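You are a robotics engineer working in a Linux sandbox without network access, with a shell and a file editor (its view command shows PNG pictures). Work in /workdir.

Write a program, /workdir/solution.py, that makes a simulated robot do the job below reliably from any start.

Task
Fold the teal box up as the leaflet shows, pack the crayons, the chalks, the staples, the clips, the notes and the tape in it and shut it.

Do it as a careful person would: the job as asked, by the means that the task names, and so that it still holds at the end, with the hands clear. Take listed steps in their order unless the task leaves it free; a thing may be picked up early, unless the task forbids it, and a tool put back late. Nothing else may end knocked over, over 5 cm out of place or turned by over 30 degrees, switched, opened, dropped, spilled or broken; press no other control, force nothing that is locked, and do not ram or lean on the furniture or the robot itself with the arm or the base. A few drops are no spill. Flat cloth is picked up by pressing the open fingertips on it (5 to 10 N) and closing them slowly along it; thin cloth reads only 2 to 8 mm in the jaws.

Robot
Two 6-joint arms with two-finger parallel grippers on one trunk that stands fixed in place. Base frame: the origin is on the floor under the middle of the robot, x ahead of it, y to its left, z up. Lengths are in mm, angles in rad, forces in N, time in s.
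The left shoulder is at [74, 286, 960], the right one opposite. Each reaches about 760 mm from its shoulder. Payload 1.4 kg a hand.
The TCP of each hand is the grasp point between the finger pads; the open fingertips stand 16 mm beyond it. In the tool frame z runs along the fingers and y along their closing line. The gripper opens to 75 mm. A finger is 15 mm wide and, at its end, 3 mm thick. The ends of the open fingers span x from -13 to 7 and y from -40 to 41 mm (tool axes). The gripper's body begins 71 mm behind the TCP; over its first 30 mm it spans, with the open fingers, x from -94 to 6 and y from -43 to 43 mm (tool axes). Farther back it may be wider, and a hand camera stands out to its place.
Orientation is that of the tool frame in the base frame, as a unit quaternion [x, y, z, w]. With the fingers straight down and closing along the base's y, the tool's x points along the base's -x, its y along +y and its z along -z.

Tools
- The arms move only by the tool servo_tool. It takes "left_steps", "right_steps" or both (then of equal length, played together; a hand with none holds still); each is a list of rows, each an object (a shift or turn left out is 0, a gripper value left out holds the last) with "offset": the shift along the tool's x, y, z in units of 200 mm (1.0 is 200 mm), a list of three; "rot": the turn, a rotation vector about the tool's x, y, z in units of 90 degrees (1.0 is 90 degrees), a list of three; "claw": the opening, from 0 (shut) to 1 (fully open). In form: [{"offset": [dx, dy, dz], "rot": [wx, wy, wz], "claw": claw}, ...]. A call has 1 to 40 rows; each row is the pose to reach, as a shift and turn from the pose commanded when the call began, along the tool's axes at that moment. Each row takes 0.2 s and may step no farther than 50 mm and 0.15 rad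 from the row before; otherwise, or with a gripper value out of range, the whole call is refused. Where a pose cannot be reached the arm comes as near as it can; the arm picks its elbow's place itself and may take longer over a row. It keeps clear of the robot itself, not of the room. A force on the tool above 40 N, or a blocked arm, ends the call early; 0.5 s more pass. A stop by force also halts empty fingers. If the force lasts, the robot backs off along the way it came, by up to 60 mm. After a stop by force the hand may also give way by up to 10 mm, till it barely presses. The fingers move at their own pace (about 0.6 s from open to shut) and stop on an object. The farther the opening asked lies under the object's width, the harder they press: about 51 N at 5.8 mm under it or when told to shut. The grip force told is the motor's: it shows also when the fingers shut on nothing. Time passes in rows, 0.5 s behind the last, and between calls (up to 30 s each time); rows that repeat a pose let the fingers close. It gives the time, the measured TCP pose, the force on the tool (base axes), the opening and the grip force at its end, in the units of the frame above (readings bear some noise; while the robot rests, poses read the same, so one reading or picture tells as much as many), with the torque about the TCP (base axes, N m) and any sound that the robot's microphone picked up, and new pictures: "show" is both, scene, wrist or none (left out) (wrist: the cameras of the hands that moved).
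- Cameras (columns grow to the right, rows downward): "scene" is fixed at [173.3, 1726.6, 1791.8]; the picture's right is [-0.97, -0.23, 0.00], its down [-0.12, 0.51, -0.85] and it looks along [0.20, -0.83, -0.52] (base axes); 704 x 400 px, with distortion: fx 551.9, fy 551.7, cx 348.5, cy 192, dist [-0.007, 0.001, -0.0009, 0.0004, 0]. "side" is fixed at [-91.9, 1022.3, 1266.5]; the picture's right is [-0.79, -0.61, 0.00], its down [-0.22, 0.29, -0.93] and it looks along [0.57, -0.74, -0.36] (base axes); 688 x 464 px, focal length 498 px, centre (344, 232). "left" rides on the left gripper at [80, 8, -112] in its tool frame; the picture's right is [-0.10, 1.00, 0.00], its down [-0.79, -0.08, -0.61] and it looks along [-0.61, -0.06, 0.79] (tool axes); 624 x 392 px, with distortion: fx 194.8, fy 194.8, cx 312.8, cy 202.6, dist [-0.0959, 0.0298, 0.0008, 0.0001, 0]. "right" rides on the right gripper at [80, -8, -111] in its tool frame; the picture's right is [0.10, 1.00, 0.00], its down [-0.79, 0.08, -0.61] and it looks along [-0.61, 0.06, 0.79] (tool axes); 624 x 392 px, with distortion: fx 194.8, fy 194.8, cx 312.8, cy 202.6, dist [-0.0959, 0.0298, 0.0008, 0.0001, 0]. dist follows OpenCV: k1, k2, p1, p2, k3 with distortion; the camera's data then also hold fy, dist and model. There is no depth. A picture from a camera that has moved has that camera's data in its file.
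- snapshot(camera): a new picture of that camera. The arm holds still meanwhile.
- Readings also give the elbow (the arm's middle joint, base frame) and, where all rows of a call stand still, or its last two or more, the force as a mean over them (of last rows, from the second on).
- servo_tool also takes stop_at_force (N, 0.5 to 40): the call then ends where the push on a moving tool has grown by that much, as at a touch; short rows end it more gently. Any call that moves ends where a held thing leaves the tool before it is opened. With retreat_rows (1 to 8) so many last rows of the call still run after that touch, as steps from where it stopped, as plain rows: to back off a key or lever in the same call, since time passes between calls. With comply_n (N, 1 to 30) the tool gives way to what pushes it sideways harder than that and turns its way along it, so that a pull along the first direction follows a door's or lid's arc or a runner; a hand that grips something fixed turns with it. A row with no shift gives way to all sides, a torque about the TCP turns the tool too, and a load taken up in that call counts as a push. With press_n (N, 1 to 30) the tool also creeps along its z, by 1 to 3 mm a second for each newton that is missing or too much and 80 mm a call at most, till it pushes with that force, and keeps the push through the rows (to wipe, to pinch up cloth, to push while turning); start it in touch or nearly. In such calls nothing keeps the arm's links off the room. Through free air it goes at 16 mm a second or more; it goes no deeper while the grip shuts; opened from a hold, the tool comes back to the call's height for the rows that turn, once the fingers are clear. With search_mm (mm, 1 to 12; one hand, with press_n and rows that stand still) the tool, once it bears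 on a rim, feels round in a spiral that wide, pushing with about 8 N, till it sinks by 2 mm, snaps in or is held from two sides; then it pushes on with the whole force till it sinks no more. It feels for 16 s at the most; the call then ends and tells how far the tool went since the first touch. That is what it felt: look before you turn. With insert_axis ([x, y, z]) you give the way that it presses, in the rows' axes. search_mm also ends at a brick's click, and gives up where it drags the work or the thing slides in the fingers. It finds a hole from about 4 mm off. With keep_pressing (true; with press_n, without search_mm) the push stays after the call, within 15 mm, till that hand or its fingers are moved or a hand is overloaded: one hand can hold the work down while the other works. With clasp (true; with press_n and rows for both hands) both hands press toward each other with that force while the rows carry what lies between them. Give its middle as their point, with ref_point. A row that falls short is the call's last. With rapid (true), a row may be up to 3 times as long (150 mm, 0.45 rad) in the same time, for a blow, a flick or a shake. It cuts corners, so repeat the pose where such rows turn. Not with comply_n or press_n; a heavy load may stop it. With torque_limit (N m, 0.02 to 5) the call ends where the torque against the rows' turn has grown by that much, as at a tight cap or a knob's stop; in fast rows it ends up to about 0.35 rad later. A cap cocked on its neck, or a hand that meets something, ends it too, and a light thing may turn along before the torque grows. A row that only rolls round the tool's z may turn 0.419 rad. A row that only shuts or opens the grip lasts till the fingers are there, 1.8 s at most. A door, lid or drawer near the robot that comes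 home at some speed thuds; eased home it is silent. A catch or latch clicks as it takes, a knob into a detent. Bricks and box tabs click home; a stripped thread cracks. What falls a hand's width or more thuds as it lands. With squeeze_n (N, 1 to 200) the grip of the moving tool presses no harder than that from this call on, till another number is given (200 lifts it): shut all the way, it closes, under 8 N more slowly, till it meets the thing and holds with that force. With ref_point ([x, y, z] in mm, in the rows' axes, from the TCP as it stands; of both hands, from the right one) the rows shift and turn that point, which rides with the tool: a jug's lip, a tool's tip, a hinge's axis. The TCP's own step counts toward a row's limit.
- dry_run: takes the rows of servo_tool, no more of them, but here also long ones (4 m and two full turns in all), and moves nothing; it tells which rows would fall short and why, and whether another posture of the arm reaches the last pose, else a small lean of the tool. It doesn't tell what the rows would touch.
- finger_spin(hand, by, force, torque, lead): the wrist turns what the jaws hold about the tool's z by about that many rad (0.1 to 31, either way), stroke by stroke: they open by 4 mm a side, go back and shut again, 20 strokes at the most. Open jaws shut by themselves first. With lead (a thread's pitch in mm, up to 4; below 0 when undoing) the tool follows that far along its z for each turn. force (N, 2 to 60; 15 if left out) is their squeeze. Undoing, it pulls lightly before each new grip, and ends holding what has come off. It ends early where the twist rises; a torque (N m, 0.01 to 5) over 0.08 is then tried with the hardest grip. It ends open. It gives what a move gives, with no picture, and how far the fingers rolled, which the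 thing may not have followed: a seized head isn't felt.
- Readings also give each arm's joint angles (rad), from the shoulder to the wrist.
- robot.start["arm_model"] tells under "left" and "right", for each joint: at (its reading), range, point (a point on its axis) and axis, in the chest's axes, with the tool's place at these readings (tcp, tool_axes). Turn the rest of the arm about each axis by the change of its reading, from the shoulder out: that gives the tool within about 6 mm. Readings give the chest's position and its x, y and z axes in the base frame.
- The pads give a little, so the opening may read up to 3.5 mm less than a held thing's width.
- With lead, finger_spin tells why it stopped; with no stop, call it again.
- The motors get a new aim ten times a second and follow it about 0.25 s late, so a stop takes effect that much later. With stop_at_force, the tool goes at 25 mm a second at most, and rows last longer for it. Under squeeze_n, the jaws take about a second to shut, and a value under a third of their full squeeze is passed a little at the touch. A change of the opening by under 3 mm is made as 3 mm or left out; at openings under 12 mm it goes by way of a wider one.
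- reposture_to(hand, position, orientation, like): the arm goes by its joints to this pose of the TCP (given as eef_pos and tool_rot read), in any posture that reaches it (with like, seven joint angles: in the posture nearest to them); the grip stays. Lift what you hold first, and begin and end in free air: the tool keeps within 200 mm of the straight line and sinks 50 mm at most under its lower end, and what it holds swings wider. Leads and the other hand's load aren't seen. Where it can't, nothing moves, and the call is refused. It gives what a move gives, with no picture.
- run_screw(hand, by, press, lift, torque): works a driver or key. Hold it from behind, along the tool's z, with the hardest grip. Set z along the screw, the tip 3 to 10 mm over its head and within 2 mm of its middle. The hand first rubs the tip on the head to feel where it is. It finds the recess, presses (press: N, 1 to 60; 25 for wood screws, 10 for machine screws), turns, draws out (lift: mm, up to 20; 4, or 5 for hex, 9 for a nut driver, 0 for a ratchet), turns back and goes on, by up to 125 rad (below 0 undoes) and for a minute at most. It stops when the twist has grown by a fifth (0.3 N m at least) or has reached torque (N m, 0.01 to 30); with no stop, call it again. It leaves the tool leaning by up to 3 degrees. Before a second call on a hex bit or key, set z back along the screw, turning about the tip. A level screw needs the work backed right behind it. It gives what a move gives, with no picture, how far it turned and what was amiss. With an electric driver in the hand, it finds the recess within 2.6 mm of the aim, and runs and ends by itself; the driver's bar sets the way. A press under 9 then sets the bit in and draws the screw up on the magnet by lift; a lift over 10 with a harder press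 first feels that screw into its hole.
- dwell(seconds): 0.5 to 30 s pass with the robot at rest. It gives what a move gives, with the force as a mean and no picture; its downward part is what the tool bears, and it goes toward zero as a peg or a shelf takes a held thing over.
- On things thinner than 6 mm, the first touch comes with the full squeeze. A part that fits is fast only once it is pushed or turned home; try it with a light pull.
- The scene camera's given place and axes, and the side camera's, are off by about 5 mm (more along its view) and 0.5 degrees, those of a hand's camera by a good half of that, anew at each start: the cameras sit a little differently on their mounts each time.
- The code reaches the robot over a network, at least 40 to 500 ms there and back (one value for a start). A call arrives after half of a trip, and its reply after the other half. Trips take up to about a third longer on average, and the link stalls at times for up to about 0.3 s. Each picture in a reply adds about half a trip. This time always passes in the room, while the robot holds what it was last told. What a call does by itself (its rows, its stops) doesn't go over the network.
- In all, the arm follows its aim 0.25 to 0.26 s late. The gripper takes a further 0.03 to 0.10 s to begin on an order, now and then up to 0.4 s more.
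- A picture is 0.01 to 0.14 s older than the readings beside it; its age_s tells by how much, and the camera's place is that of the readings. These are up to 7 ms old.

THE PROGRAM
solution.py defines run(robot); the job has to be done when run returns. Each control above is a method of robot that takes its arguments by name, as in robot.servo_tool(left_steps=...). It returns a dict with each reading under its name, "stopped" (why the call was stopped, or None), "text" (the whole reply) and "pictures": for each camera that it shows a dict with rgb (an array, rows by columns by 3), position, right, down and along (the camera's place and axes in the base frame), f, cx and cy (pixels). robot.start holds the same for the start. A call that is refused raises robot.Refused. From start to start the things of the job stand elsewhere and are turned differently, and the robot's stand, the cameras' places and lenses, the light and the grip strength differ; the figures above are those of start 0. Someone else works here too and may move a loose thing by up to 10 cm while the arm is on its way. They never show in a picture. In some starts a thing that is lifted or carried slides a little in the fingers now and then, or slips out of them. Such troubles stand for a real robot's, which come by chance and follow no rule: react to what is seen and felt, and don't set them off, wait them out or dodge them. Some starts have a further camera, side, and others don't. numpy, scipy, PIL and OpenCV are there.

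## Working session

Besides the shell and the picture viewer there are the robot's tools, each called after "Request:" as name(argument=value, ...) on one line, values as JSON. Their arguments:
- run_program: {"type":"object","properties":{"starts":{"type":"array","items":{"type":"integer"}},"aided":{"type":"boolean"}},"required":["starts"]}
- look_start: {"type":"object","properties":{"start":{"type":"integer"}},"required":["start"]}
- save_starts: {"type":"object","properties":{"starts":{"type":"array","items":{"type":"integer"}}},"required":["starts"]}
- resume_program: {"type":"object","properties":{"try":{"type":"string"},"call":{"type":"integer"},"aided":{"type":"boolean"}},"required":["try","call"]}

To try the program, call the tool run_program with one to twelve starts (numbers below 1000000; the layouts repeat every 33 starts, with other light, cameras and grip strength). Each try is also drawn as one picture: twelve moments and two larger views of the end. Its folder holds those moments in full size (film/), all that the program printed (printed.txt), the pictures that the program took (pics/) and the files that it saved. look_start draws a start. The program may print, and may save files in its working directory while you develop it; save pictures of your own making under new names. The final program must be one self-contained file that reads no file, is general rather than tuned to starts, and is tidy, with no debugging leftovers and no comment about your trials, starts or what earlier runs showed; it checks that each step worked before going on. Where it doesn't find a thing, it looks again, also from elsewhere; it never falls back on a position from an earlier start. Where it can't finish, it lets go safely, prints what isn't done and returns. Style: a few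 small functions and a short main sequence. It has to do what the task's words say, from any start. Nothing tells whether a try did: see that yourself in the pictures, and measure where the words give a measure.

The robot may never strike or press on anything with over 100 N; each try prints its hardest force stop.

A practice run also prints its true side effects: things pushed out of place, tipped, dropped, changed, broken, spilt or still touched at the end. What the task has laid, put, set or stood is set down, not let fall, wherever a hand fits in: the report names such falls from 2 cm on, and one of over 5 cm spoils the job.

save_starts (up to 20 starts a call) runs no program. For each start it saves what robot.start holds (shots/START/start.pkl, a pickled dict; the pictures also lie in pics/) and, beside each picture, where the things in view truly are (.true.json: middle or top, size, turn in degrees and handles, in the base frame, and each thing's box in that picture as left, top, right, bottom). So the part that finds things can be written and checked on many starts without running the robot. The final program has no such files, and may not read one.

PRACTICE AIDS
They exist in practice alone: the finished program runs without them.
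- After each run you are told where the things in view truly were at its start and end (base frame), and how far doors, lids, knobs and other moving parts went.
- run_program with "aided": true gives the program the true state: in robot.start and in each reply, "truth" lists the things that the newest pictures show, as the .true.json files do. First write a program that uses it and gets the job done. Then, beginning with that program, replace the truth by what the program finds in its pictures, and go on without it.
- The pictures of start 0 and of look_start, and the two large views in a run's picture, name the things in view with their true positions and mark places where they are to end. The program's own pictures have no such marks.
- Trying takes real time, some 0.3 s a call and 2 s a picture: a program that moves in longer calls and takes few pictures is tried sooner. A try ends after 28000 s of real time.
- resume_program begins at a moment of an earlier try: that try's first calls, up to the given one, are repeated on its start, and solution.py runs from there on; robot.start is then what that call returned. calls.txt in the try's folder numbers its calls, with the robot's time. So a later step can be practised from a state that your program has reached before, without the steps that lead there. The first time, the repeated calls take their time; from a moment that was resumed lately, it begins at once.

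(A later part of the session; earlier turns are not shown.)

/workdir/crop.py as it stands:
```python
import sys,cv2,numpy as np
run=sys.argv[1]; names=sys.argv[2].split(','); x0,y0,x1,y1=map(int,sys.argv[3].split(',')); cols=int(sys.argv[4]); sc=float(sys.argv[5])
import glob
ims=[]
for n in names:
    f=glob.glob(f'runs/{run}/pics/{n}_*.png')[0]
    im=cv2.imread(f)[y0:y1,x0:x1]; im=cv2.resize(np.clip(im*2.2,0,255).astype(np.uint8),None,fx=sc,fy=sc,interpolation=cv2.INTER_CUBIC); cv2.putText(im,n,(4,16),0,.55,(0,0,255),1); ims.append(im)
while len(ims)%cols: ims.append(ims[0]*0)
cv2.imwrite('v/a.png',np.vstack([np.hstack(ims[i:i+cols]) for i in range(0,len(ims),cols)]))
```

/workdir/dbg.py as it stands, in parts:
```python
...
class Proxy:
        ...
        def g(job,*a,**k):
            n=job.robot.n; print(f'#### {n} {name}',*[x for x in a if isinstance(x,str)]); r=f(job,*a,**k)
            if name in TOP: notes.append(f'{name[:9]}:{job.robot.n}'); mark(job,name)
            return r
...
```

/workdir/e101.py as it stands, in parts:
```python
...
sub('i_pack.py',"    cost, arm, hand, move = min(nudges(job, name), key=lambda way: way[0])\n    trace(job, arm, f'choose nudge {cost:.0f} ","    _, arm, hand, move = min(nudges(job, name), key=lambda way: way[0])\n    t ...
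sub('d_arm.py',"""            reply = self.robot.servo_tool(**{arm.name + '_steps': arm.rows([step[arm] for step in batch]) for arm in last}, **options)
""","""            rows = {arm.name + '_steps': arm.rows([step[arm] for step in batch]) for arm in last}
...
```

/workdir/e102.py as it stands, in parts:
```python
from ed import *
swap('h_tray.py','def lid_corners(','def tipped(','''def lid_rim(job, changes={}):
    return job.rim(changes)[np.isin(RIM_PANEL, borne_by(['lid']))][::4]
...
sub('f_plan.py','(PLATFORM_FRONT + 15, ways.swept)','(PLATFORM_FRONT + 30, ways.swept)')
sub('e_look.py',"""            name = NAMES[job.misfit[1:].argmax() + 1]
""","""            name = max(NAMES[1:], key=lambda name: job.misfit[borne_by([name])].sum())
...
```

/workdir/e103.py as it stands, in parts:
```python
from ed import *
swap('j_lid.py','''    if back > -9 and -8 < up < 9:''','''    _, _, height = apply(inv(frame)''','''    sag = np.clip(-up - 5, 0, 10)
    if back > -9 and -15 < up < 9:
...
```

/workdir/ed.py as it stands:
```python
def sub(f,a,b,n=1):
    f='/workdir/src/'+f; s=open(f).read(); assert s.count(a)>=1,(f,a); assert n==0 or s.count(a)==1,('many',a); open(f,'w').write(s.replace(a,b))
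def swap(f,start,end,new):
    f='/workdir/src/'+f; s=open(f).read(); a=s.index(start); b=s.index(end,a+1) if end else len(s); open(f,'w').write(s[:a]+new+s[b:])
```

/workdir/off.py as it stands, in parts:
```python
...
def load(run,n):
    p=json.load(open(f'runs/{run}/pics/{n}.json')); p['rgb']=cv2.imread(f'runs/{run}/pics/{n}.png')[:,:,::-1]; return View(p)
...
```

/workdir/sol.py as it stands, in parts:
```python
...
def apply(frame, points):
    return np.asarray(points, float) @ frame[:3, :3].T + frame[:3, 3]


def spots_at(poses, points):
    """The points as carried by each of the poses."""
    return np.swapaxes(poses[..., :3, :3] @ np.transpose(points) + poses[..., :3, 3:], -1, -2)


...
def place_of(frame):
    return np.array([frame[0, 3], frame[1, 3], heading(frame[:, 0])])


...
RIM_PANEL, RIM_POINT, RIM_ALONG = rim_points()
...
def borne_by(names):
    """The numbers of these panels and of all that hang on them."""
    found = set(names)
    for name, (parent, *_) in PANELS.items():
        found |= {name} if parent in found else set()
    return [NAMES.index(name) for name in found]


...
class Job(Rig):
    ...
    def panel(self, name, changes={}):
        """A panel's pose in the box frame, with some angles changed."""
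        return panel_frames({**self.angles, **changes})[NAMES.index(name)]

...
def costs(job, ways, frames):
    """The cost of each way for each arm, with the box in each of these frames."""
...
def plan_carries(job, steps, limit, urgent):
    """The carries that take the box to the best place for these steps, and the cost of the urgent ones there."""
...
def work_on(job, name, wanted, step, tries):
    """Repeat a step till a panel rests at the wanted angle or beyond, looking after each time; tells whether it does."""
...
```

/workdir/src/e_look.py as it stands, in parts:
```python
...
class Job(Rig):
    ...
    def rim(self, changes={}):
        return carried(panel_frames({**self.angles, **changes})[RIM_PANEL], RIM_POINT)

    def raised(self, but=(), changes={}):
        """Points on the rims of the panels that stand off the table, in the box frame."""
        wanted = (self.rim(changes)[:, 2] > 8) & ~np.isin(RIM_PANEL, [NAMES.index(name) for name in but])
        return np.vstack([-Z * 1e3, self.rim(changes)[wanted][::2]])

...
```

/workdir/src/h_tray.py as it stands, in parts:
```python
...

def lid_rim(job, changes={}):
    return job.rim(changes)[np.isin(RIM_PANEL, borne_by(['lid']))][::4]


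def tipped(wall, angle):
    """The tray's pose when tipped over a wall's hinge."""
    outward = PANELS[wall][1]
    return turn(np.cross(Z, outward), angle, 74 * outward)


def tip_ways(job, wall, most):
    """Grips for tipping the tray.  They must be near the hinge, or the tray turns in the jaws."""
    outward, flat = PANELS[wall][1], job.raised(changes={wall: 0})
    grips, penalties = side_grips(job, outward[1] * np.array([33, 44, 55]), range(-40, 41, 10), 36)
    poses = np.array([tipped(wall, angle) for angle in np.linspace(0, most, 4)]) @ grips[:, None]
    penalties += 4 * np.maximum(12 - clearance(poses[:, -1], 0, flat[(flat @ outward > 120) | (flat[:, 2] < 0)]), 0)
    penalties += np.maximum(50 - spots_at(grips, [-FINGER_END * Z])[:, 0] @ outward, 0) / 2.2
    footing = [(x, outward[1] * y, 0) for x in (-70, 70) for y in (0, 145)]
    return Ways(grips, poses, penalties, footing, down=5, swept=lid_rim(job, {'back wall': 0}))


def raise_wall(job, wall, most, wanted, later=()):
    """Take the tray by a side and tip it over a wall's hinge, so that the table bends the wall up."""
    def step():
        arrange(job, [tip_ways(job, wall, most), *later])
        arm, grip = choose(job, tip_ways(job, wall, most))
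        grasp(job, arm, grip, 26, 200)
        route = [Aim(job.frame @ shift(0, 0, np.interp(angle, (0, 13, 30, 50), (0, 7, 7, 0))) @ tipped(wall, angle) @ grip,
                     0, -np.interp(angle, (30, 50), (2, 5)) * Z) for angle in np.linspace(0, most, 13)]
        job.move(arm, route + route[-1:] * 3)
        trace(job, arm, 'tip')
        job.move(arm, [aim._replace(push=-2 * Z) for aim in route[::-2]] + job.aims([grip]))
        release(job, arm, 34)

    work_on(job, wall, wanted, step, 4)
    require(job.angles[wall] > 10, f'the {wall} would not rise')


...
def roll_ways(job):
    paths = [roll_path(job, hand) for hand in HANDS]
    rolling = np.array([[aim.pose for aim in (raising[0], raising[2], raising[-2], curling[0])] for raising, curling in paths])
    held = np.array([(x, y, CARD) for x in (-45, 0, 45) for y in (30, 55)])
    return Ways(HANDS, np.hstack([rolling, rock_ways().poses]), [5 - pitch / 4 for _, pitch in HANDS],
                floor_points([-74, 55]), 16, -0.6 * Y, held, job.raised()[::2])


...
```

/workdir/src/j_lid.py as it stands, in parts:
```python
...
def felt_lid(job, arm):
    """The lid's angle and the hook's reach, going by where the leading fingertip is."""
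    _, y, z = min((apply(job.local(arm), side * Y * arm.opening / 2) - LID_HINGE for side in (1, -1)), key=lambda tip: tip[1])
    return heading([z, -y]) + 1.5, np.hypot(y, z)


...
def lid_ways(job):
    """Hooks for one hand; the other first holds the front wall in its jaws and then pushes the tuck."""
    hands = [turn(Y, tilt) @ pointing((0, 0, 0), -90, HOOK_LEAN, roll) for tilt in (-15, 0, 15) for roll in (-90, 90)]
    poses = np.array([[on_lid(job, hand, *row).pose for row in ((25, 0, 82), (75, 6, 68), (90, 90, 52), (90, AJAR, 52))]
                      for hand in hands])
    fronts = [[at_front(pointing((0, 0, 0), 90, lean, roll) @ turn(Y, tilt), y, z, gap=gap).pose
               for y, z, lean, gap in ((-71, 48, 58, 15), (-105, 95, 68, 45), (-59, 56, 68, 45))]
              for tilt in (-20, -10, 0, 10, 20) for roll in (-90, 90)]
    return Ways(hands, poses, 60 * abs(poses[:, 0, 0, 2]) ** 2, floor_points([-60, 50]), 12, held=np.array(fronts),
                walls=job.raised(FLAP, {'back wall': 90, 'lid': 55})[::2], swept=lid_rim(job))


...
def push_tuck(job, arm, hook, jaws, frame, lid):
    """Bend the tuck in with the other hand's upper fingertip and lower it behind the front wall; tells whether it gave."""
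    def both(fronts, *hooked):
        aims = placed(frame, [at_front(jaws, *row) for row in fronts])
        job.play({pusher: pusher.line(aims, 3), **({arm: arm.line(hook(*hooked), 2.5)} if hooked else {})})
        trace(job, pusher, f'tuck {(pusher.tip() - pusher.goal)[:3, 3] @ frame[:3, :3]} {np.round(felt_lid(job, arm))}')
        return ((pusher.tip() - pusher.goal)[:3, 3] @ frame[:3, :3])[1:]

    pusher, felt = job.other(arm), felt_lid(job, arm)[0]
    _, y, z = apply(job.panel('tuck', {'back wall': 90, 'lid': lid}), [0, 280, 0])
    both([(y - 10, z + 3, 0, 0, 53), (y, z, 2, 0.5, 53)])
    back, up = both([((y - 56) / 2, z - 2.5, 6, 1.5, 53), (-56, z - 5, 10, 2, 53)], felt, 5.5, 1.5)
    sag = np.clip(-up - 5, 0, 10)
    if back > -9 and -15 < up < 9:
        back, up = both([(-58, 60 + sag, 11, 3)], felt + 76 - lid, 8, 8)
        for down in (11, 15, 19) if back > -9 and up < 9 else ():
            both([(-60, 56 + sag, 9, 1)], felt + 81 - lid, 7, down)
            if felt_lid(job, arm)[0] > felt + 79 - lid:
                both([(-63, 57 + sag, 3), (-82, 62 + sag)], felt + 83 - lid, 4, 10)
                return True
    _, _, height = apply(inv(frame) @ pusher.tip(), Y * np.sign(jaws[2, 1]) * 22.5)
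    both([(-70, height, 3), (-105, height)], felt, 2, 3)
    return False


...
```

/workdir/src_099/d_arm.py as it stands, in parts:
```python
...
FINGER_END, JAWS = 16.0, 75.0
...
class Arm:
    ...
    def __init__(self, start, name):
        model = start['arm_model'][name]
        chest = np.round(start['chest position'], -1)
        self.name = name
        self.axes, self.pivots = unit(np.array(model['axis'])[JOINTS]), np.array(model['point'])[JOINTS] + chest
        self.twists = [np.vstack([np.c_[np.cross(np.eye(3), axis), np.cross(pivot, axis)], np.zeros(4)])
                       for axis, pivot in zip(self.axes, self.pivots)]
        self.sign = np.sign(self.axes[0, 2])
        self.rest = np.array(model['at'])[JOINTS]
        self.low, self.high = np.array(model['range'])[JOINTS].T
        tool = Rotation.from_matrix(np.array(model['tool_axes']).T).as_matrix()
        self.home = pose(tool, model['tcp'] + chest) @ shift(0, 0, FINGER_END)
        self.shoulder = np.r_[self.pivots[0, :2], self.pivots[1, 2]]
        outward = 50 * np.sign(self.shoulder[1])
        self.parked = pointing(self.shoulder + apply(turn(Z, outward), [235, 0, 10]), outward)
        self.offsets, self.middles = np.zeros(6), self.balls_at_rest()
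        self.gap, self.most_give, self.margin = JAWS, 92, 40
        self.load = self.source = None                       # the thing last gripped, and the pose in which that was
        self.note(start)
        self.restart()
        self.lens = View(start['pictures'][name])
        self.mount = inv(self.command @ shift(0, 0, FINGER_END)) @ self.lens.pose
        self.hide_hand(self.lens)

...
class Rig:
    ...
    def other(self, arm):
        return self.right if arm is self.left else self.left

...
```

```bash
cd /workdir && nproc && export OMP_NUM_THREADS=1 OPENBLAS_NUM_THREADS=1 && cat > e104.py <<'E'
from ed import *
swap('h_tray.py','def lid_rim(','def tipped(','')
sub('h_tray.py',"swept=lid_rim(job, {'back wall': 0}))","swept=job.rim_of(wall, False))")
sub('j_lid.py',"swept=lid_rim(job))","swept=job.rim_of('lid'))")
sub('e_look.py','''    def raised(self, but''','''    def rim_of(self, name, wanted=True):
        """Points on the rims of a panel and of all that hang on it, or else of all the others."""
        return self.rim()[np.isin(RIM_PANEL, borne_by([name])) == wanted][::4]

    def raised(self, but''')
sub('h_tray.py',"work_on(job, wall, wanted, step, 4)","work_on(job, wall, wanted, step, 6)")
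E
PYTHONPATH=. python3 e104.py && python3 mk.py && cat mockall.py && cat > t_tip.py <<'E'
import sys,glob,pickle
from dbg import *
for d in sys.argv[1:]:
    L=open(f'runs/{d}/log.txt').read()
    for wall,most in (('front wall',70),('back wall',76)):
        m=re.search(r'#### (\d+) raise_wall '+wall,L)
        if not m: continue
        job,n,T=pickle.load(open(f'runs/{d}/st_{m[1]}.pkl','rb'))
        sol.trace=lambda *a:None
        w=tip_ways(job,wall,most); later=[roll_ways(job)] if 'front' in wall else []
        here=costs(job,w,job.frame[None]).min()
        c,there=plan_carries(job,[w,*later],18,1)
        end=c[-1][2][-1] if c else job.frame
        t=costs(job,w,end[None])[0]; a,k=np.unravel_index(t.argmin(),t.shape); g=w.options[k]
        print(d,wall,place_of(job.frame).round(),f'{here:.0f} ->',place_of(end).round(),f'{there:.0f}',len(c),'arm',a,'grip',g[:3,3].round(),g[:3,2].round(1),g[:3,0].round(1),'minx',spots_at(end[None],w.swept)[0,:,0].min().round(),flush=True)
E
(python3 t_tip.py 100_start107 100_start125 096_start14 & python3 t_tip.py 100_start116 096_start6 096_start21 ; wait) 2>&1
```

```text
2
"""planner check on layouts with the kinematic mock"""
from mock import *
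import mock,io,contextlib,os
fast()
def prep(n):
    m=Mock(n); job=begin(m); job.frame=m.B; T=dv.truth(n)
    job.things={k:shift(*T[k]['centre'][:2],BOARD)@turn(Z,T[k]['yaw']) for k in THINGS if k in T}
    job.board=np.mean([f[:3,3] for f in job.things.values()],0); o=T.get('order board') or {'centre':np.mean([T[k]['centre'] for k in THINGS if k in T],0),'yaw':T['crayons']['yaw']}; v=View(m.start['pictures']['scene'])
    try: e=EDGES[n]
    except: map_table(job,[v]); e=job.edge
    stub_map(job,e,(*o['centre'][:2],o['yaw']),(e+345,380))
    return m,job
EDGES={4:188,9:340,14:145,28:285,30:330,29:288,3:305,1:250}
if __name__=='__main__':
  os.makedirs('/tmp/m',exist_ok=True); os.chdir('/tmp/m')
  for n in map(int,sys.argv[1:]):
    m,job=prep(n); T0=time.process_time(); out=[f'{n} e{job.edge:.0f} {place_of(job.frame).round()}']
    def tr(j,a,tag,*k):
        if tag.startswith('choose hold'): 
            w=tag.split(); out.append(f'{a.name[0].upper()}{w[-2]}({w[-1]})')
        elif tag.startswith("choose nudge"): out.append("N"+a.name[0]+tag[12:].replace(" ","_").replace("__","_"))
        elif tag.startswith('choose way'): pass
        elif tag.startswith('choose'): out.append(a.name[0]+tag.split()[1])
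        elif tag.startswith('arrange'): out.append('>'+','.join(tag.split('[')[1].replace(']','').replace('.','').split())+'='+','.join(tag.split('[')[2].split(']')[0].replace('.','').split())+'x'*tag.split('hops')[1].count('),')+f'@{time.process_time()-T0:.0f}')
    sol.trace=tr; sol.is_shut=lambda *a:True
    rk=sol.rock_in
    def rock(j,*a): j.clicks=2; rk(j,*a); j.robot.rb.width=2.5
    sol.rock_in=rock
    for st in (fold_sides,fold_front,lock_wall,fold_back,pack_all,shut_lid):
        pickle.dump(job,open(f'/tmp/m/job_{n}_{st.__name__}.pkl','wb')); out.append('|'); m.width=8.7 if st is lock_wall else 2.5; t0=time.process_time()
        try: st(job)
        except Exception as e:
            import traceback; out.append(traceback.format_exc()[-600:]); break
    sol.rock_in=rk
    print(*out,'rows',m.rows,flush=True)
100_start107 front wall [ 440.  122. -107.] 66 -> [ 465.   92. -107.] 8 1 arm 1 grip [106. -55.  11.] [ 0.  -0.3 -0.9] [-0.  -0.9  0.3] minx 365.0
100_start107 back wall [ 248.  212. -136.] 289 -> [323. 302. 179.] 32 1 arm 0 grip [-106.   33.   11.] [ 0.   0.6 -0.8] [ 0.  -0.8 -0.6] minx 216.0
100_start116 front wall [411. 247. 135.] 145 -> [ 411.  277. -180.] 6 1 arm 0 grip [106. -44.  11.] [ 0.1 -0.5 -0.9] [ 0.   0.9 -0.5] minx 267.0
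100_start125 front wall [401. 236. 100.] 973 -> [426. 356. -20.] 0 1 arm 0 grip [-106.  -55.   11.] [-0.  -0.3 -0.9] [ 0.  -0.9  0.3] minx 302.0
100_start116 back wall [456. 231.  15.] 95 -> [406. 231. -15.] 32 1 arm 0 grip [-106.   33.   11.] [ 0.   0.6 -0.8] [ 0.  -0.8 -0.6] minx 284.0
096_start6 front wall [359. 142. -76.] 329 -> [ 384.  322. -166.] 6 1 arm 0 grip [-106.  -44.   11.] [-0.  -0.5 -0.9] [-0.   0.9 -0.5] minx 263.0
100_start125 back wall [522. 328.  43.] 101 -> [397. 328.  -2.] 32 1 arm 0 grip [-106.   33.   11.] [ 0.   0.6 -0.8] [ 0.  -0.8 -0.6] minx 288.0
096_start6 back wall [359. 135.  -0.] 95 -> [359. 285.  -0.] 32 1 arm 0 grip [106.  33.  11.] [-0.   0.6 -0.8] [-0.  -0.8 -0.6] minx 252.0
096_start14 front wall [ 457.   85. -110.] 33 -> [ 407.  265. -170.] 3 1 arm 0 grip [-106.  -55.   11.] [-0.1 -0.3 -0.9] [ 0.  -0.9  0.3] minx 289.0
096_start21 front wall [425. 159. 124.] 484 -> [ 400.  279. -176.] 4 1 arm 0 grip [-106.  -55.   11.] [-0.1 -0.3 -0.9] [ 0.  -0.9  0.3] minx 265.0
096_start14 back wall [ 379.  471. -171.] 91 -> [ 404.  411. -156.] 32 1 arm 0 grip [106.  33.  11.] [-0.   0.6 -0.8] [-0.  -0.8 -0.6] minx 276.0
096_start21 back wall [437. 105.  18.] 100 -> [362. 195. 153.] 32 1 arm 0 grip [-106.   33.   11.] [ 0.   0.6 -0.8] [ 0.  -0.8 -0.6] minx 235.0
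```

```bash
cd /workdir && ls runs/099_start107/film; wc -l runs/099_start107/calls.txt; python3 - <<'E'
import re
L=[l.split() for l in open('/workdir/runs/099_start107/calls.txt') if l[0].isdigit()]
s=''
for a,b in zip(L,L[1:]):
    if int(b[0])>780: s+= (f' {float(b[1])-float(a[1]):.1f}' if b[3]=='servo_tool' else f' S{b[0]}\n' if b[3]=='snapshot' else '')
print(s.replace('\n',' |')[:5000])
E
```

```text
00_0s.png
01_52s.png
02_134s.png
03_237s.png
04_368s.png
05_708s.png
06_874s.png
07_1196s.png
08_1475s.png
09_1819s.png
10_2491s.png
11_2764s.png
1189 runs/099_start107/calls.txt
 2.3 3.2 4.3 1.6 2.9 S787 | 2.0 2.2 2.7 3.0 2.4 S794 | 5.1 S797 | 2.3 3.3 4.0 1.5 3.4 S804 | 2.1 2.0 2.6 3.1 2.6 S811 | 4.8 S814 | 2.4 3.2 4.4 1.6 3.0 S821 | 2.0 2.0 2.5 3.1 2.7 S828 | 4.3 S831 | 1.9 1.2 4.1 1.3 4.4 S838 | 3.5 2.0 2.4 1.9 2.6 2.9 1.1 S847 | 4.2 2.0 4.5 1.1 1.4 S854 | 4.2 2.0 4.4 1.4 1.5 S861 | 3.9 2.1 4.6 1.2 1.4 S868 | 3.9 1.9 4.5 1.1 1.4 S875 | 3.7 2.0 4.5 1.1 1.4 S882 | 4.0 2.0 4.5 1.2 1.1 S889 | 3.7 2.0 4.6 1.1 1.2 S896 | 3.7 2.0 4.5 1.0 1.2 S903 | 3.8 2.0 4.5 1.0 1.1 S910 | 3.7 2.1 4.6 1.0 1.5 S917 | 3.7 2.0 4.6 0.9 1.4 S924 | 3.7 2.0 4.5 1.0 2.0 4.6 3.4 4.1 S935 | 5.1 S938 | 5.8 S941 | 1.8 1.2 4.0 1.2 4.0 S948 | 5.3 1.1 2.8 1.2 S954 | 1.5 1.0 S958 | 3.9 2.0 4.4 1.0 1.3 S965 | 4.2 2.0 4.5 1.1 1.4 S972 | 3.8 2.0 4.5 1.2 1.3 S979 | 4.2 2.0 4.4 1.2 1.4 S986 | 3.8 2.0 4.5 1.1 1.4 S993 | 3.8 2.0 4.5 1.0 1.1 S1000 | 3.8 2.0 4.7 1.0 1.3 S1007 | 4.0 2.0 4.7 1.0 1.3 S1014 | 3.9 2.0 4.7 0.9 1.4 S1021 | 3.7 2.1 4.6 1.0 1.4 S1028 | 4.0 2.1 4.8 1.1 2.1 4.7 3.4 4.4 S1039 | 4.6 S1042 | 5.6 S1045 | 2.0 1.1 4.1 1.3 4.7 S1052 | 5.2 1.2 2.8 1.1 S1058 | 3.8 2.0 4.5 1.1 1.3 S1065 | 4.0 2.0 4.4 1.0 1.4 S1072 | 4.1 1.9 4.5 1.1 1.4 S1079 | 4.1 2.0 4.7 1.2 1.3 S1086 | 3.9 2.0 4.7 1.2 1.3 S1093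 | 4.0 2.0 4.7 1.2 1.3 S1100 | 4.0 2.0 4.4 1.2 1.4 S1107 | 3.9 2.0 4.6 1.0 1.4 S1114 | 3.7 2.0 4.7 1.0 1.3 S1121 | 4.0 2.0 4.9 1.1 1.3 S1128 | 3.8 2.2 4.7 1.0 1.3 S1135 | 3.9 2.0 4.9 0.9 2.2 4.6 3.4 4.1 S1146 | 4.8 S1149 | 5.0 S1152 | 7.3 S1155 | 1.8 1.2 4.0 1.4 4.4 S1162 | 5.4 1.2 2.8 1.1 S1168 | 3.9 2.0 2.5 1.4 2.8 1.4 S1176 | 1.8 3.2 5.8 3.6 3.7 S1185 | 3.9 S1188 | 8.8
```

```bash
cd /workdir && export OMP_NUM_THREADS=1 OPENBLAS_NUM_THREADS=1 && (python3 mockall.py 8 26 1 3 > /tmp/mk1.txt 2>&1 &) ; (python3 mockall.py 4 12 15 29 > /tmp/mk2.txt 2>&1 &); cat src/i_pack.py
```

```text
# ---------------------------------------------------------------- packing

AWKWARD = 35                                                 # the cost of a grip beyond which a thing is nudged first


def slot_of(job, name):
    """Where a thing goes in the box: on the floor, or on the other one of its stack if that is packed."""
    stack = THINGS[name].stack
    below = sum(thing.size[2] for other, thing in THINGS.items() if thing.stack == stack and other not in job.things)
    return np.array([stack, 10, CARD + below])


def grips_on(name):
    """Grips across a thing's width, in its frame, with the lowest corner of the fingertips on what it stands on."""
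    yaws = range(0, 360, {'tape': 30, 'notes': 90}.get(name, 180))
    hands = np.array([pointing((0, 0, 0), yaw, pitch) for yaw in yaws for pitch in range(-20, 41, 10)])
    tips = hands[:, :3, 2] * [8, 8, 0] - Z * spots_at(hands, FINGERTIPS[:4])[..., 2].min(1)[:, None]
    return np.array([shift(*tip) @ hand for tip, hand in zip(tips, hands)]), np.repeat(yaws, len(hands) // len(yaws))


def is_inside(job, name):
    return (abs(apply(inv(job.frame), job.things[name][:3, 3]))[:2] < [100, 66]).all()


def obstacles(job, name):
    """Points on the other things and on the box."""
    others = [apply(frame, top_of(other)) for other, frame in job.things.items() if other != name]
    return np.vstack([apply(job.frame, job.raised()), *others])


def reaching(job, arm, name, frame, hands, gap):
    """The cost for an arm of coming down to each of these poses in the frame of a thing."""
    room = np.minimum(arm.room(frame @ hands), arm.room(frame @ shift(0, 0, 60) @ hands))
    free = clearance(hands, gap, apply(inv(frame), obstacles(job, name)))
    return strain(room) + 3 * intrusion(job, frame @ hands) + 8 * np.maximum(8 - free, 0) + 15 * (1 + hands[:, 2, 2])


def fetching(job, name, frame):
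    """The cost for each arm of each grip on a thing that lies in this frame."""
    gap = min(THINGS[name].size[1] + 24, JAWS)
    return np.array([reaching(job, arm, name, frame, grips_on(name)[0], gap) for arm in job.arms])


def pack_ways(job, name):
    """The ways to take a thing from where it lies to its slot: the grip on it and its frame in the box."""
    (grips, yaws), efforts = grips_on(name), fetching(job, name, job.things[name])
    options = [(grip, shift(*slot_of(job, name)) @ turn(Z, way - yaw)) for way in (90, -90) for grip, yaw in zip(grips, yaws)]
    poses = np.array([[shift(0, 0, height) @ slot @ grip for height in (3, 70)] for grip, slot in options])
    free = clearance(poses, THINGS[name].size[1] + 6, job.raised()).min(1)
    ways = Ways(options, poses, np.tile(efforts, 2) + 8 * np.maximum(4 - free, 0), floor_points([-60, 60]))
    return ways if is_inside(job, name) else ways._replace(shunned=job.things[name] @ grips[efforts.min(0).argmin()])


def level_of(job, frame):
    return BOARD if on_map(job.clearing, frame[None, :3, 3])[0] < 0 else TABLE


def seek(job, name):
    """Look for a thing all over the table."""
    for _ in range(2):
        frame = locate(survey(job), name, BOARD)
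        if frame is not None:
            job.things[name] = frame
            return
    raise Failed(f'the {name} could not be found')


def sight(job, arm, name, grip):
    """Hover over a thing, looking till it stays put; tells whether it is about where it was thought to be."""
    for _ in range(3):
        known = job.things[name]
        job.travel(arm, known @ shift(0, 0, 60) @ grip, JAWS)
        seen = locate([job.picture(arm)], name, level_of(job, known))
        if seen is None:
            seek(job, name)
            return False
        period = {'tape': 1, 'notes': 90}.get(name, 180)
        twist = (place_of(seen)[2] - place_of(known)[2] + period / 2) % period - period / 2
        job.things[name] = pose(known[:3, :3], seen[:3, 3]) @ turn(Z, twist)
        distance, angle = apart(known, job.things[name])
        if distance > 45 or angle > 20 or distance < 10:
            return distance < 10 and angle <= 20
    return False


def slide_cost(job, name, move):
    """What it costs to grip a thing after this move in its own frame, and to bump or to leave its footing on the way."""
    frame = job.things[name]
    gaps = cKDTree(obstacles(job, name)).query([apply(frame, top_of(name) + part * move) for part in (0, 0.5, 1)])[0].min(1)
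    corners = apply(frame, corners_of(name) + move)
    astray = ((on_map(job.clearing, corners) < 0) != (level_of(job, frame) == BOARD)) | (corners[:, 0] < job.edge)
    far = max(min(norm((corners.mean(0) - arm.shoulder)[:2]) for arm in job.arms) - 540, 0)
    grip = min(fetching(job, name, frame @ shift(*move)).min(), 1e3) ** 0.7 * 3
    return grip + far + 8 * max(min(gaps[0], 10) - gaps.min(), 0) + 200 * astray.mean()


def nudges(job, name):
    """Ways to slide a thing with the shut fingertips, from behind it: cost, arm, pose and move."""
    frame, size = job.things[name], np.array(THINGS[name].size)
    for ahead in (X, Y, -X, -Y):
        cost, stroke = min((slide_cost(job, name, stroke * ahead), stroke) for stroke in (30, 50, 70))
        spots = [6 * Z - (abs(size @ ahead) / 2 + margin) * ahead for margin in (14, 19, 25, 32)]
        for arm in job.arms:
            yaw = heading(-apply(inv(frame), arm.shoulder))
            hands = np.array([pointing(spot, yaw, pitch, roll)
                              for spot in spots for pitch in range(10, 66, 5) for roll in (0, 90, -90)])
            own = np.interp(clearance(hands, 0, top_of(name)), (-8, 0, 5), (60, 30, 0))
            own += reaching(job, arm, name, frame, hands, 0)
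            yield cost + own.min(), arm, hands[own.argmin()], (stroke + 6) * ahead


def nudge(job, name):
    """Slide a thing that is too far off or too near to another to where it can be gripped."""
    _, arm, hand, move = min(nudges(job, name), key=lambda way: way[0])
    trace(job, arm, f'choose nudge {_:.0f} {hand[:3, 3]} {move} pitch {np.degrees(np.arccos(-hand[2, 2])):.0f} {(job.things[name] @ hand)[2, :2].round(1)}')
    park(job, job.other(arm))
    if sight(job, arm, name, hand):
        spot, down = job.things[name] @ hand, -0.7 * Z
        job.move(arm, [Aim(shift(0, 0, 45) @ spot, 0)] * 3 + [Aim(shift(0, 0, 14) @ spot)], step=10, squeeze_n=200)
        job.move(arm, [Aim(shift(0, 0, -3) @ spot), Aim(spot, 0, down)], step=1.5)
        job.things[name] = job.things[name] @ shift(*move)
        end = job.things[name] @ hand
        job.move(arm, [Aim(end, 0, 2 * unit((end - spot)[:3, 3]) + down), Aim(None, 0, down)], step=6)
        trace(job, arm, 'nudged')
        lift_off(job, arm)
        sight(job, arm, name, hand)


def take(job, arm, name, grip):
    """Feel for what the thing stands on with the open fingertips, grip it and lift it."""
    width, spot = THINGS[name].size[1], job.things[name] @ grip
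    job.move(arm, [Aim(shift(0, 0, 35) @ spot, min(width + 24, JAWS)), Aim(shift(0, 0, 10) @ spot)], step=12, squeeze_n=200)
    job.move(arm, [Aim(shift(0, 0, -7) @ spot, None, -2 * Z)], step=1.5)
    spot = shift(0, 0, (arm.tip() - spot)[2, 3] + 4.5) @ spot
    trace(job, arm, f'touch {(arm.tip() - job.things[name] @ grip)[:3, 3]}')
    job.move(arm, [Aim(spot)] * 2 + [Aim(spot, 0)] * 6, squeeze_n=GRIP)
    arm.load, arm.source = name, spot
    if job.holds(arm):
        job.move(arm, [Aim(shift(0, 0, 30) @ spot)], step=8)
    else:
        job.move(arm, [Aim(None, min(width + 24, JAWS))] * 4, squeeze_n=200)
        arm.load = None


def put(job, arm, grip, slot):
    """Set the held thing down in its slot, unless it is lost on the way."""
    hover(job, arm, slot @ grip, None, 70)
    if job.holds(arm):
        job.move(arm, job.aims([shift(0, 0, 10) @ slot @ grip]), step=10)
        job.move(arm, job.aims([shift(0, 0, -3) @ slot @ grip], down=1.5), step=1.5)
        trace(job, arm, f'set {(job.local(arm) - slot @ grip)[:3, 3]}')
        here, gap, arm.load = shift(0, 0, (arm.tip() - arm.goal)[2, 3] + 1) @ arm.goal, arm.opening + 8, None
        job.move(arm, [Aim(here, gap)] * 4 + [Aim(shift(0, 0, 70) @ here)], step=10, squeeze_n=200)


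def put_back(job, arm):
    """Set the held thing down where it was taken from."""
    job.travel(arm, shift(0, 0, 40) @ arm.source)
    job.move(arm, [Aim(shift(0, 0, -4) @ arm.source, None, -1.5 * Z)], step=3)
    arm.load = None
    job.move(arm, [Aim(None, arm.opening + 12)] * 4 + [Aim(shift(0, 0, 80) @ arm.source)], step=10, squeeze_n=200)


def is_packed(job, arm, name):
    """Whether the thing is seen lying in its slot."""
    slot = slot_of(job, name)
    for height, roll in ((90, 0), (130, 50), (130, -50)):
        job.travel(arm, job.frame @ job.from_shoulder(arm, np.add(slot, Z * height), 10, roll), JAWS)
        view = job.picture(arm)
        spots = [apply(inv(job.frame), view.on_plane(patch, TABLE + slot[2] + 18)) for patch in patches(view, name)]
        if any((abs(spot.mean(0) - slot)[:2] < [28, 45]).all() and np.ptp(spot, axis=0).max() > 25 for spot in spots):
            return True
    return False


def fetch(job, name):
    """Take a thing to its slot; tells whether it was set down there."""
    arrange(job, [pack_ways(job, name), lid_ways(job)], 60)
    arm, (grip, slot) = choose(job, pack_ways(job, name))
    if sight(job, arm, name, grip):
        attempt(job, take, job, arm, name, grip)
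    carried = job.holds(arm)
    for _ in range(3):
        if job.holds(arm):
            attempt(job, put, job, arm, shift(0, 0, 2.5) @ grip, slot)
    require(not job.holds(arm), f'the {name} could not be set down')
    released, arm.load = carried and arm.load is None, None
    return released and is_packed(job, arm, name)


def pack(job, name):
    """Pack a thing, from wherever it is found if it slips.  If it falls into the box and cannot be gripped, it stays there."""
    for index in range(16):
        awkward, inside = pack_ways(job, name).penalties.min() > AWKWARD, is_inside(job, name)
        if not inside and index % 4 < 3 and (awkward or index % 8 == 6):
            attempt(job, nudge, job, name)
        elif inside and (awkward or index > 8) or fetch(job, name):
            del job.things[name]
            return mark(job)
    raise Failed(f'the {name} could not be packed')
```

```bash
cd /workdir && awk '$2>2478 && $2<2500' runs/099_start107/calls.txt | tr '\n' ';'; ls runs/099_start107/pics/*.png | sed 's/.*\///' | sort -n | tail -52 | tr '\n' ' '; python3 - <<'E'
import cv2
im=cv2.imread('/workdir/runs/099_start107/film/10_2491s.png'); print(im.shape); cv2.imwrite('/workdir/v/b.png',im)
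E
```

```text
1077 2478.3 s servo_tool;1078 2479.6 s dwell;1079 2479.8 s snapshot;1080 2483.9 s servo_tool;1081 2485.9 s servo_tool;1082 2490.6 s servo_tool;1083 2491.8 s servo_tool;1084 2493.1 s servo_tool;1085 2494.4 s dwell;1086 2494.6 s snapshot;1087 2498.5 s servo_tool;921_right.png 928_right.png 936_right.png 943_right.png 950_right.png 957_right.png 964_right.png 971_right.png 978_right.png 985_right.png 993_right.png 1004_right.png 1007_right.png 1010_right.png 1017_left.png 1023_right.png 1027_right.png 1034_right.png 1042_right.png 1049_right.png 1056_right.png 1063_right.png 1070_right.png 1077_right.png 1084_right.png 1091_right.png 1098_right.png 1110_right.png 1113_right.png 1116_right.png 1123_left.png 1129_right.png 1136_right.png 1143_right.png 1150_right.png 1158_right.png 1165_right.png 1172_right.png 1179_right.png 1186_right.png 1193_right.png 1200_right.png 1207_right.png 1219_right.png 1222_right.png 1225_right.png 1228_right.png 1235_left.png 1241_right.png 1249_right.png 1258_right.png 1261_right.png (400, 640, 3)
```

View /workdir/v/b.png

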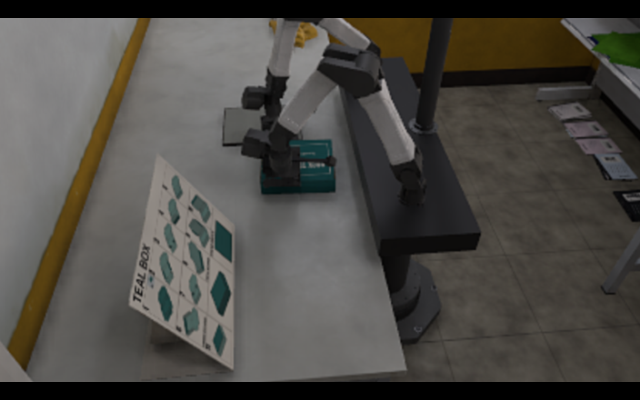

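```bash
cd /workdir && python3 crop.py 099_start107 921,985,1034,1129,1207,1241,1249 240,10,420,280 7 1.5; python3 - <<'E'
import json
for n in (921,985,1034,1129,1207,1241):
    j=json.load(open(f'/workdir/runs/099_start107/pics/{n}_right.json')); print(n,j.get('position'),j.get('along'),j.get('right'))
E
cat /tmp/mk1.txt /tmp/mk2.txt
```

```text
921 [255.8, -195.7, 857.8] [0.4237, 0.8583, -0.2894] [-0.053, 0.3424, 0.938]
985 [263.2, -186.8, 858.2] [0.3971, 0.8685, -0.2968] [-0.0512, 0.3439, 0.9376]
1034 [243.7, -180.4, 855.3] [0.5468, 0.7847, -0.2921] [-0.0658, 0.388, 0.9193]
1129 [266.6, -181.2, 856.4] [0.4978, 0.8151, -0.2965] [-0.0818, 0.3844, 0.9195]
1207 [269.6, -167.2, 852.7] [0.4766, 0.8304, -0.2888] [-0.1028, 0.3789, 0.9197]
1241 [273.2, -178.8, 856.1] [0.4838, 0.8247, -0.2931] [-0.0882, 0.379, 0.9212]
```

View /workdir/v/a.png

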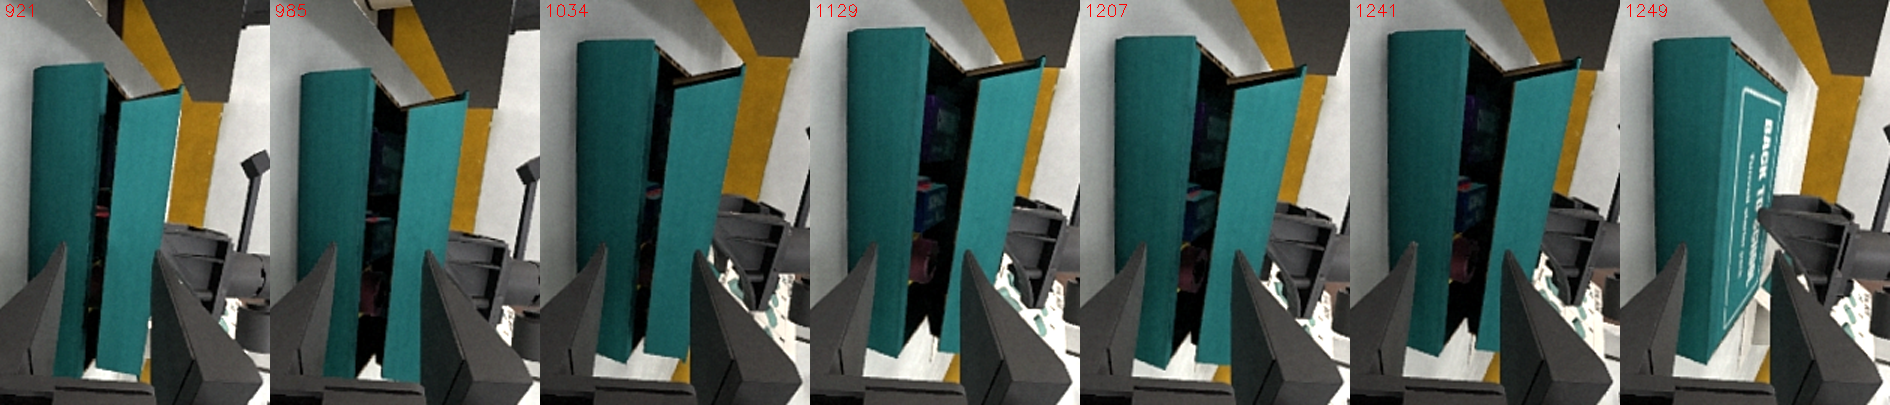

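```bash
cd /workdir && export OMP_NUM_THREADS=1 OPENBLAS_NUM_THREADS=1 && cat > e105.py <<'E'
from ed import *
swap('j_lid.py','''    """Bend the tuck in with the other''','''    def both(''','''    """Bend the tuck in with the other hand's upper fingertip and lower it behind the front wall; tells whether it went.

    The fingertip must not sink under the tuck's edge, so it aims higher by as much as it is felt to droop.
    """
''')
swap('j_lid.py','''    pusher, felt = job.other(arm), felt_lid(job, arm)[0]''','''    _, _, height = apply(inv(frame)''','''    pusher, felt, lift = job.other(arm), felt_lid(job, arm)[0], job.other(arm).droop
    _, y, z = apply(job.panel('tuck', {'back wall': 90, 'lid': lid}), [0, 280, 0])
    both([(y - 10, z + 3, 0, 0, 53), (y, z, 2, 0.5, 53)])
    back, up = both([((y - 56) / 2, z + (lift - 5) / 2, 6, 1.5, 53), (-56, z + lift - 5, 10, 2, 53)], felt, 5.5, 1.5)
    pusher.droop = np.clip(-up - 5, -4, 14)
    if back > -9 and -12 < up + lift < 9:
        lift = max(pusher.droop, 0)
        back, up = both([(-58, 63 + lift, 11, 3)], felt + 76 - lid, 8, 10)
        for down in (12, 16, 20) if back > -9 and up < 9 else ():
            both([(-60, 57 + lift, 9, 1)], felt + 81 - lid, 7, down)
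            if felt_lid(job, arm)[0] > felt + 79 - lid:
                both([(-63, 57 + lift, 3), (-82, 62 + lift)], felt + 83 - lid, 4, 10)
                return True
''')
sub('d_arm.py',"self.gap, self.most_give, self.margin = JAWS, 92, 40","self.gap, self.most_give, self.margin, self.droop = JAWS, 92, 40, 0")
E
PYTHONPATH=. python3 e105.py; sed -n '/^def push_tuck/,/^def tuck_in/p' src/j_lid.py; cat /tmp/mk1.txt /tmp/mk2.txt; cat mock.py | head -80
```

```text
def push_tuck(job, arm, hook, jaws, frame, lid):
    """Bend the tuck in with the other hand's upper fingertip and lower it behind the front wall; tells whether it went.

    The fingertip must not sink under the tuck's edge, so it aims higher by as much as it is felt to droop.
    """
    def both(fronts, *hooked):
        aims = placed(frame, [at_front(jaws, *row) for row in fronts])
        job.play({pusher: pusher.line(aims, 3), **({arm: arm.line(hook(*hooked), 2.5)} if hooked else {})})
        trace(job, pusher, f'tuck {(pusher.tip() - pusher.goal)[:3, 3] @ frame[:3, :3]} {np.round(felt_lid(job, arm))}')
        return ((pusher.tip() - pusher.goal)[:3, 3] @ frame[:3, :3])[1:]

    pusher, felt, lift = job.other(arm), felt_lid(job, arm)[0], job.other(arm).droop
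    _, y, z = apply(job.panel('tuck', {'back wall': 90, 'lid': lid}), [0, 280, 0])
    both([(y - 10, z + 3, 0, 0, 53), (y, z, 2, 0.5, 53)])
    back, up = both([((y - 56) / 2, z + (lift - 5) / 2, 6, 1.5, 53), (-56, z + lift - 5, 10, 2, 53)], felt, 5.5, 1.5)
    pusher.droop = np.clip(-up - 5, -4, 14)
    if back > -9 and -12 < up + lift < 9:
        lift = max(pusher.droop, 0)
        back, up = both([(-58, 63 + lift, 11, 3)], felt + 76 - lid, 8, 10)
        for down in (12, 16, 20) if back > -9 and up < 9 else ():
            both([(-60, 57 + lift, 9, 1)], felt + 81 - lid, 7, down)
            if felt_lid(job, arm)[0] > felt + 79 - lid:
                both([(-63, 57 + lift, 3), (-82, 62 + lift)], felt + 83 - lid, 4, 10)
                return True
    _, _, height = apply(inv(frame) @ pusher.tip(), Y * np.sign(jaws[2, 1]) * 22.5)
    both([(-70, height, 3), (-105, height)], felt, 2, 3)
    return False


def tuck_in(job, arm, hook, jaws, frame):
8 e208 [283.  97. -91.] | l6 l6 l6 >383,187,-106=0x@4 l0 l0 l0 | L10(7) L10(7) >408,217,134=11x@10 L10(6) L6(2) >383,247,179=6,17x@18 l6 | L12(7) l0 | >333,217,-91=12x@26 L12(7) >333,247,14=26x@32 L25(16) >508,187,134=0,11,0x@37 r0 r0 r0 r11 r11 r11 l0 l0 >408,247,179=34x@50 l34 | >333,37,-1=16,0,0,5,0,0,5x@57 r0 r0 r5 r0 r0 r5 | L16(16) rows 4203
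26 e252 [360. 302. -96.] | l0 l0 l0 l2 l2 l2 | >335,272,-111=26x@6 L20(15) L20(15) >410,272,114=18xxx@10 L9(6) L9(6) >385,422,-6=0,592x@16 l0 | >335,362,174=35,0x@19 L33(17) l0 | >360,212,-96=12x@24 L12(8) >410,212,54=22xxx@28 L17(14) >535,242,84=0,0,54x@32 l0 l0 l0 l0 l0 l0 >510,242,39=0x@38 l0 l0 >410,302,-6=34x@43 l34 | l0 l2 l1 l0 l0 l4 | L27(16) rows 4624
4 e188 [342. 160.  15.] | l30 l30 >342,160,15=30@2 l30 >442,190,75=0x@4 l0 l0 l0 | >292,310,180=18x@8 L18(15) L18(15) >392,220,135=13x@12 L12(7) L8(2) >417,310,180=6,19x@19 l6 | L10(7) l0 | >317,220,-90=12x@25 L12(7) >342,250,15=25x@30 L25(13) >267,250,-90=0,0,63x@35 l0 l0 l0 l0 l0 l0 >367,160,-0=0x@41 l0 l0 >392,130,-30=34x@49 l34 | >342,100,-0=16,3,8,0,3,8,1x@54 r3 r8 l0 r3 r9 l1 | L16(16) rows 4334
12 e256 [486. 277. -84.] | l0 l0 l0 l0 l0 l0 | >336,337,-174=12x@9 L12(9) L12(9) >411,217,111=9x@13 L9(4) L6(2) >461,337,-144=0,464x@19 l0 | >361,307,141=31,0x@22 L29(16) l0 | >336,247,-99=13x@26 L13(10) >336,247,6=27x@31 L27(18) >536,247,81=0,0,47x@34 l0 l0 l0 l0 l0 l0 >511,247,36=0x@40 l0 l0 >411,277,-9=34x@45 l34 | >336,127,6=16,0,12,5,1,1,20x@50 l0 r12 l5 l1 l1 r20 | L16(16) rows 4394
"""kinematic stand-in for smoke tests"""
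from dbg import *
import dv,copy
class Mock:
    class Refused(Exception): pass
    def __init__(s,n,state=None):
        s.start=pickle.load(open(f'/workdir/shots/{n}/start.pkl','rb')); s.A={h:Arm(s.start,h) for h in ('left','right')}
        b=dv.truth(n)['teal box']; s.B=on_table(*b['centre'][:2],b['yaw']); s.ang={k:0 for k in NAMES}; s.start['truth']=list(dv.truth(n).values()); s.rows=0; s.rays=None
    def reply(s,pics={}):
        r={'text':'','stopped':None,'pictures':pics}
        for h,a in s.A.items():
            r.update({h+'_joint angles':np.insert(a.read,2,0),h+'_opening':a.opening,h+'_wrist_force':[0,0,0],h+'_torque':[0,0,0],h+'_gripper_force':0,h+'_eef_pos':a.command[:3,3],h+'_tool_rot':Rotation.from_matrix(a.command[:3,:3]).as_quat()})
        return r
    def servo_tool(s,left_steps=None,right_steps=None,**k):
        for h,R in (('left',left_steps),('right',right_steps)):
            if not R: continue
            a=s.A[h]; assert len(R)<=40; P=a.command; s.rows+=len(R)
            for r in R:
                T=a.command@pose(rot(np.array(r['rot'])*np.pi/2),np.array(r['offset'])*200); d,g=apart(P,T); assert d<=50 and g<=8.59,(d,g); assert 0<=r['claw']<=1; P=T; q=a.solve((P@shift(0,0,16))[None])[0][0]; a.read=np.clip(a.read,q-STICTION,q+STICTION)
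            a.command=P; a.opening=max(R[-1]['claw']*75,getattr(s,'width',2.5))
        return s.reply()
    def sync(s,job):
        s.job=job; s.B=job.frame; s.ang=dict(job.angles); s.A={a.name:copy.deepcopy(a) for a in job.arms}
    def reposture_to(s,**k): return s.reply()
    def dwell(s,seconds): return s.reply()
    def snapshot(s,camera):
        p=dict(s.start['pictures'][camera])
        if camera in s.A:
            a=s.A[camera]; T=a.tip()@a.mount; p.update(position=T[:3,3],right=T[:3,0],down=T[:3,1],along=T[:3,2])
        v=View(p); H,W=v.teal.shape; px=np.mgrid[:H:2,:W:2].reshape(2,-1).T[:,::-1]
        d,t=cast(inv(v.pose)@s.B@panel_frames(s.ang),v.rays(px)); im=np.where(t[:,None],[25,85,85],np.where(d[:,None]<1e8,[60,45,30],110)).reshape(H//2,W//2,3)
        p['rgb']=cv2.resize(im.astype(np.uint8),(W,H),interpolation=cv2.INTER_NEAREST); return {'text':'','stopped':None,'pictures':{camera:p}}
def oracle(*a):
    oracle_(*a); return True
def oracle_(job,arm,guesses=({},),patient=True):
    job.travel(arm,viewpoint(job,arm,guesses,[]))
    if 'lid' in guesses[0]: job.angles.update({'lid':90,'back wall':88,'tuck':90})
    for k in list(guesses[0])[:1]:
        if k=='lid': break
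        a=job.angles[k]; job.angles[k]=78 if 'ear' in k else 45 if k in('back wall','lid') else 32 if k=='front wall' else 22 if a<8 else 65 if a<50 else 94
        if 'side' in k and job.angles[k]>80:
            for e in ('front','back'): job.angles[k.split()[0]+f' {e} ear']=-44
def fast():
    import dbg
    sol.measure=dbg.measure=lambda *a,**k:np.zeros(1); sol.examine=oracle; TRACE[0]=0; sol.Rig.picture=lambda s,a:None; sol.mark=dbg.mark=lambda *a:None
    cyc=itertools.cycle((60,66,None)); sol.see_tuck=lambda j,a,f:(f,next(cyc)); sol.is_packed=lambda *a:True; sol.sight=lambda j,a,n,g:[j.travel(a,j.things[n]@shift(0,0,60)@g,75),setattr(j.robot.rb,'width',THINGS[n].size[1]-1)]; put=sol.put; sol.put=lambda j,*a:[put(j,*a),setattr(j.robot.rb,'width',2.5)]
if __name__=='__main__':
    fast()
    import solution,os; os.makedirs('/tmp/m',exist_ok=True); os.chdir('/tmp/m'); m=Mock(int(sys.argv[1])); solution.run(m); print('rows',m.rows)
```

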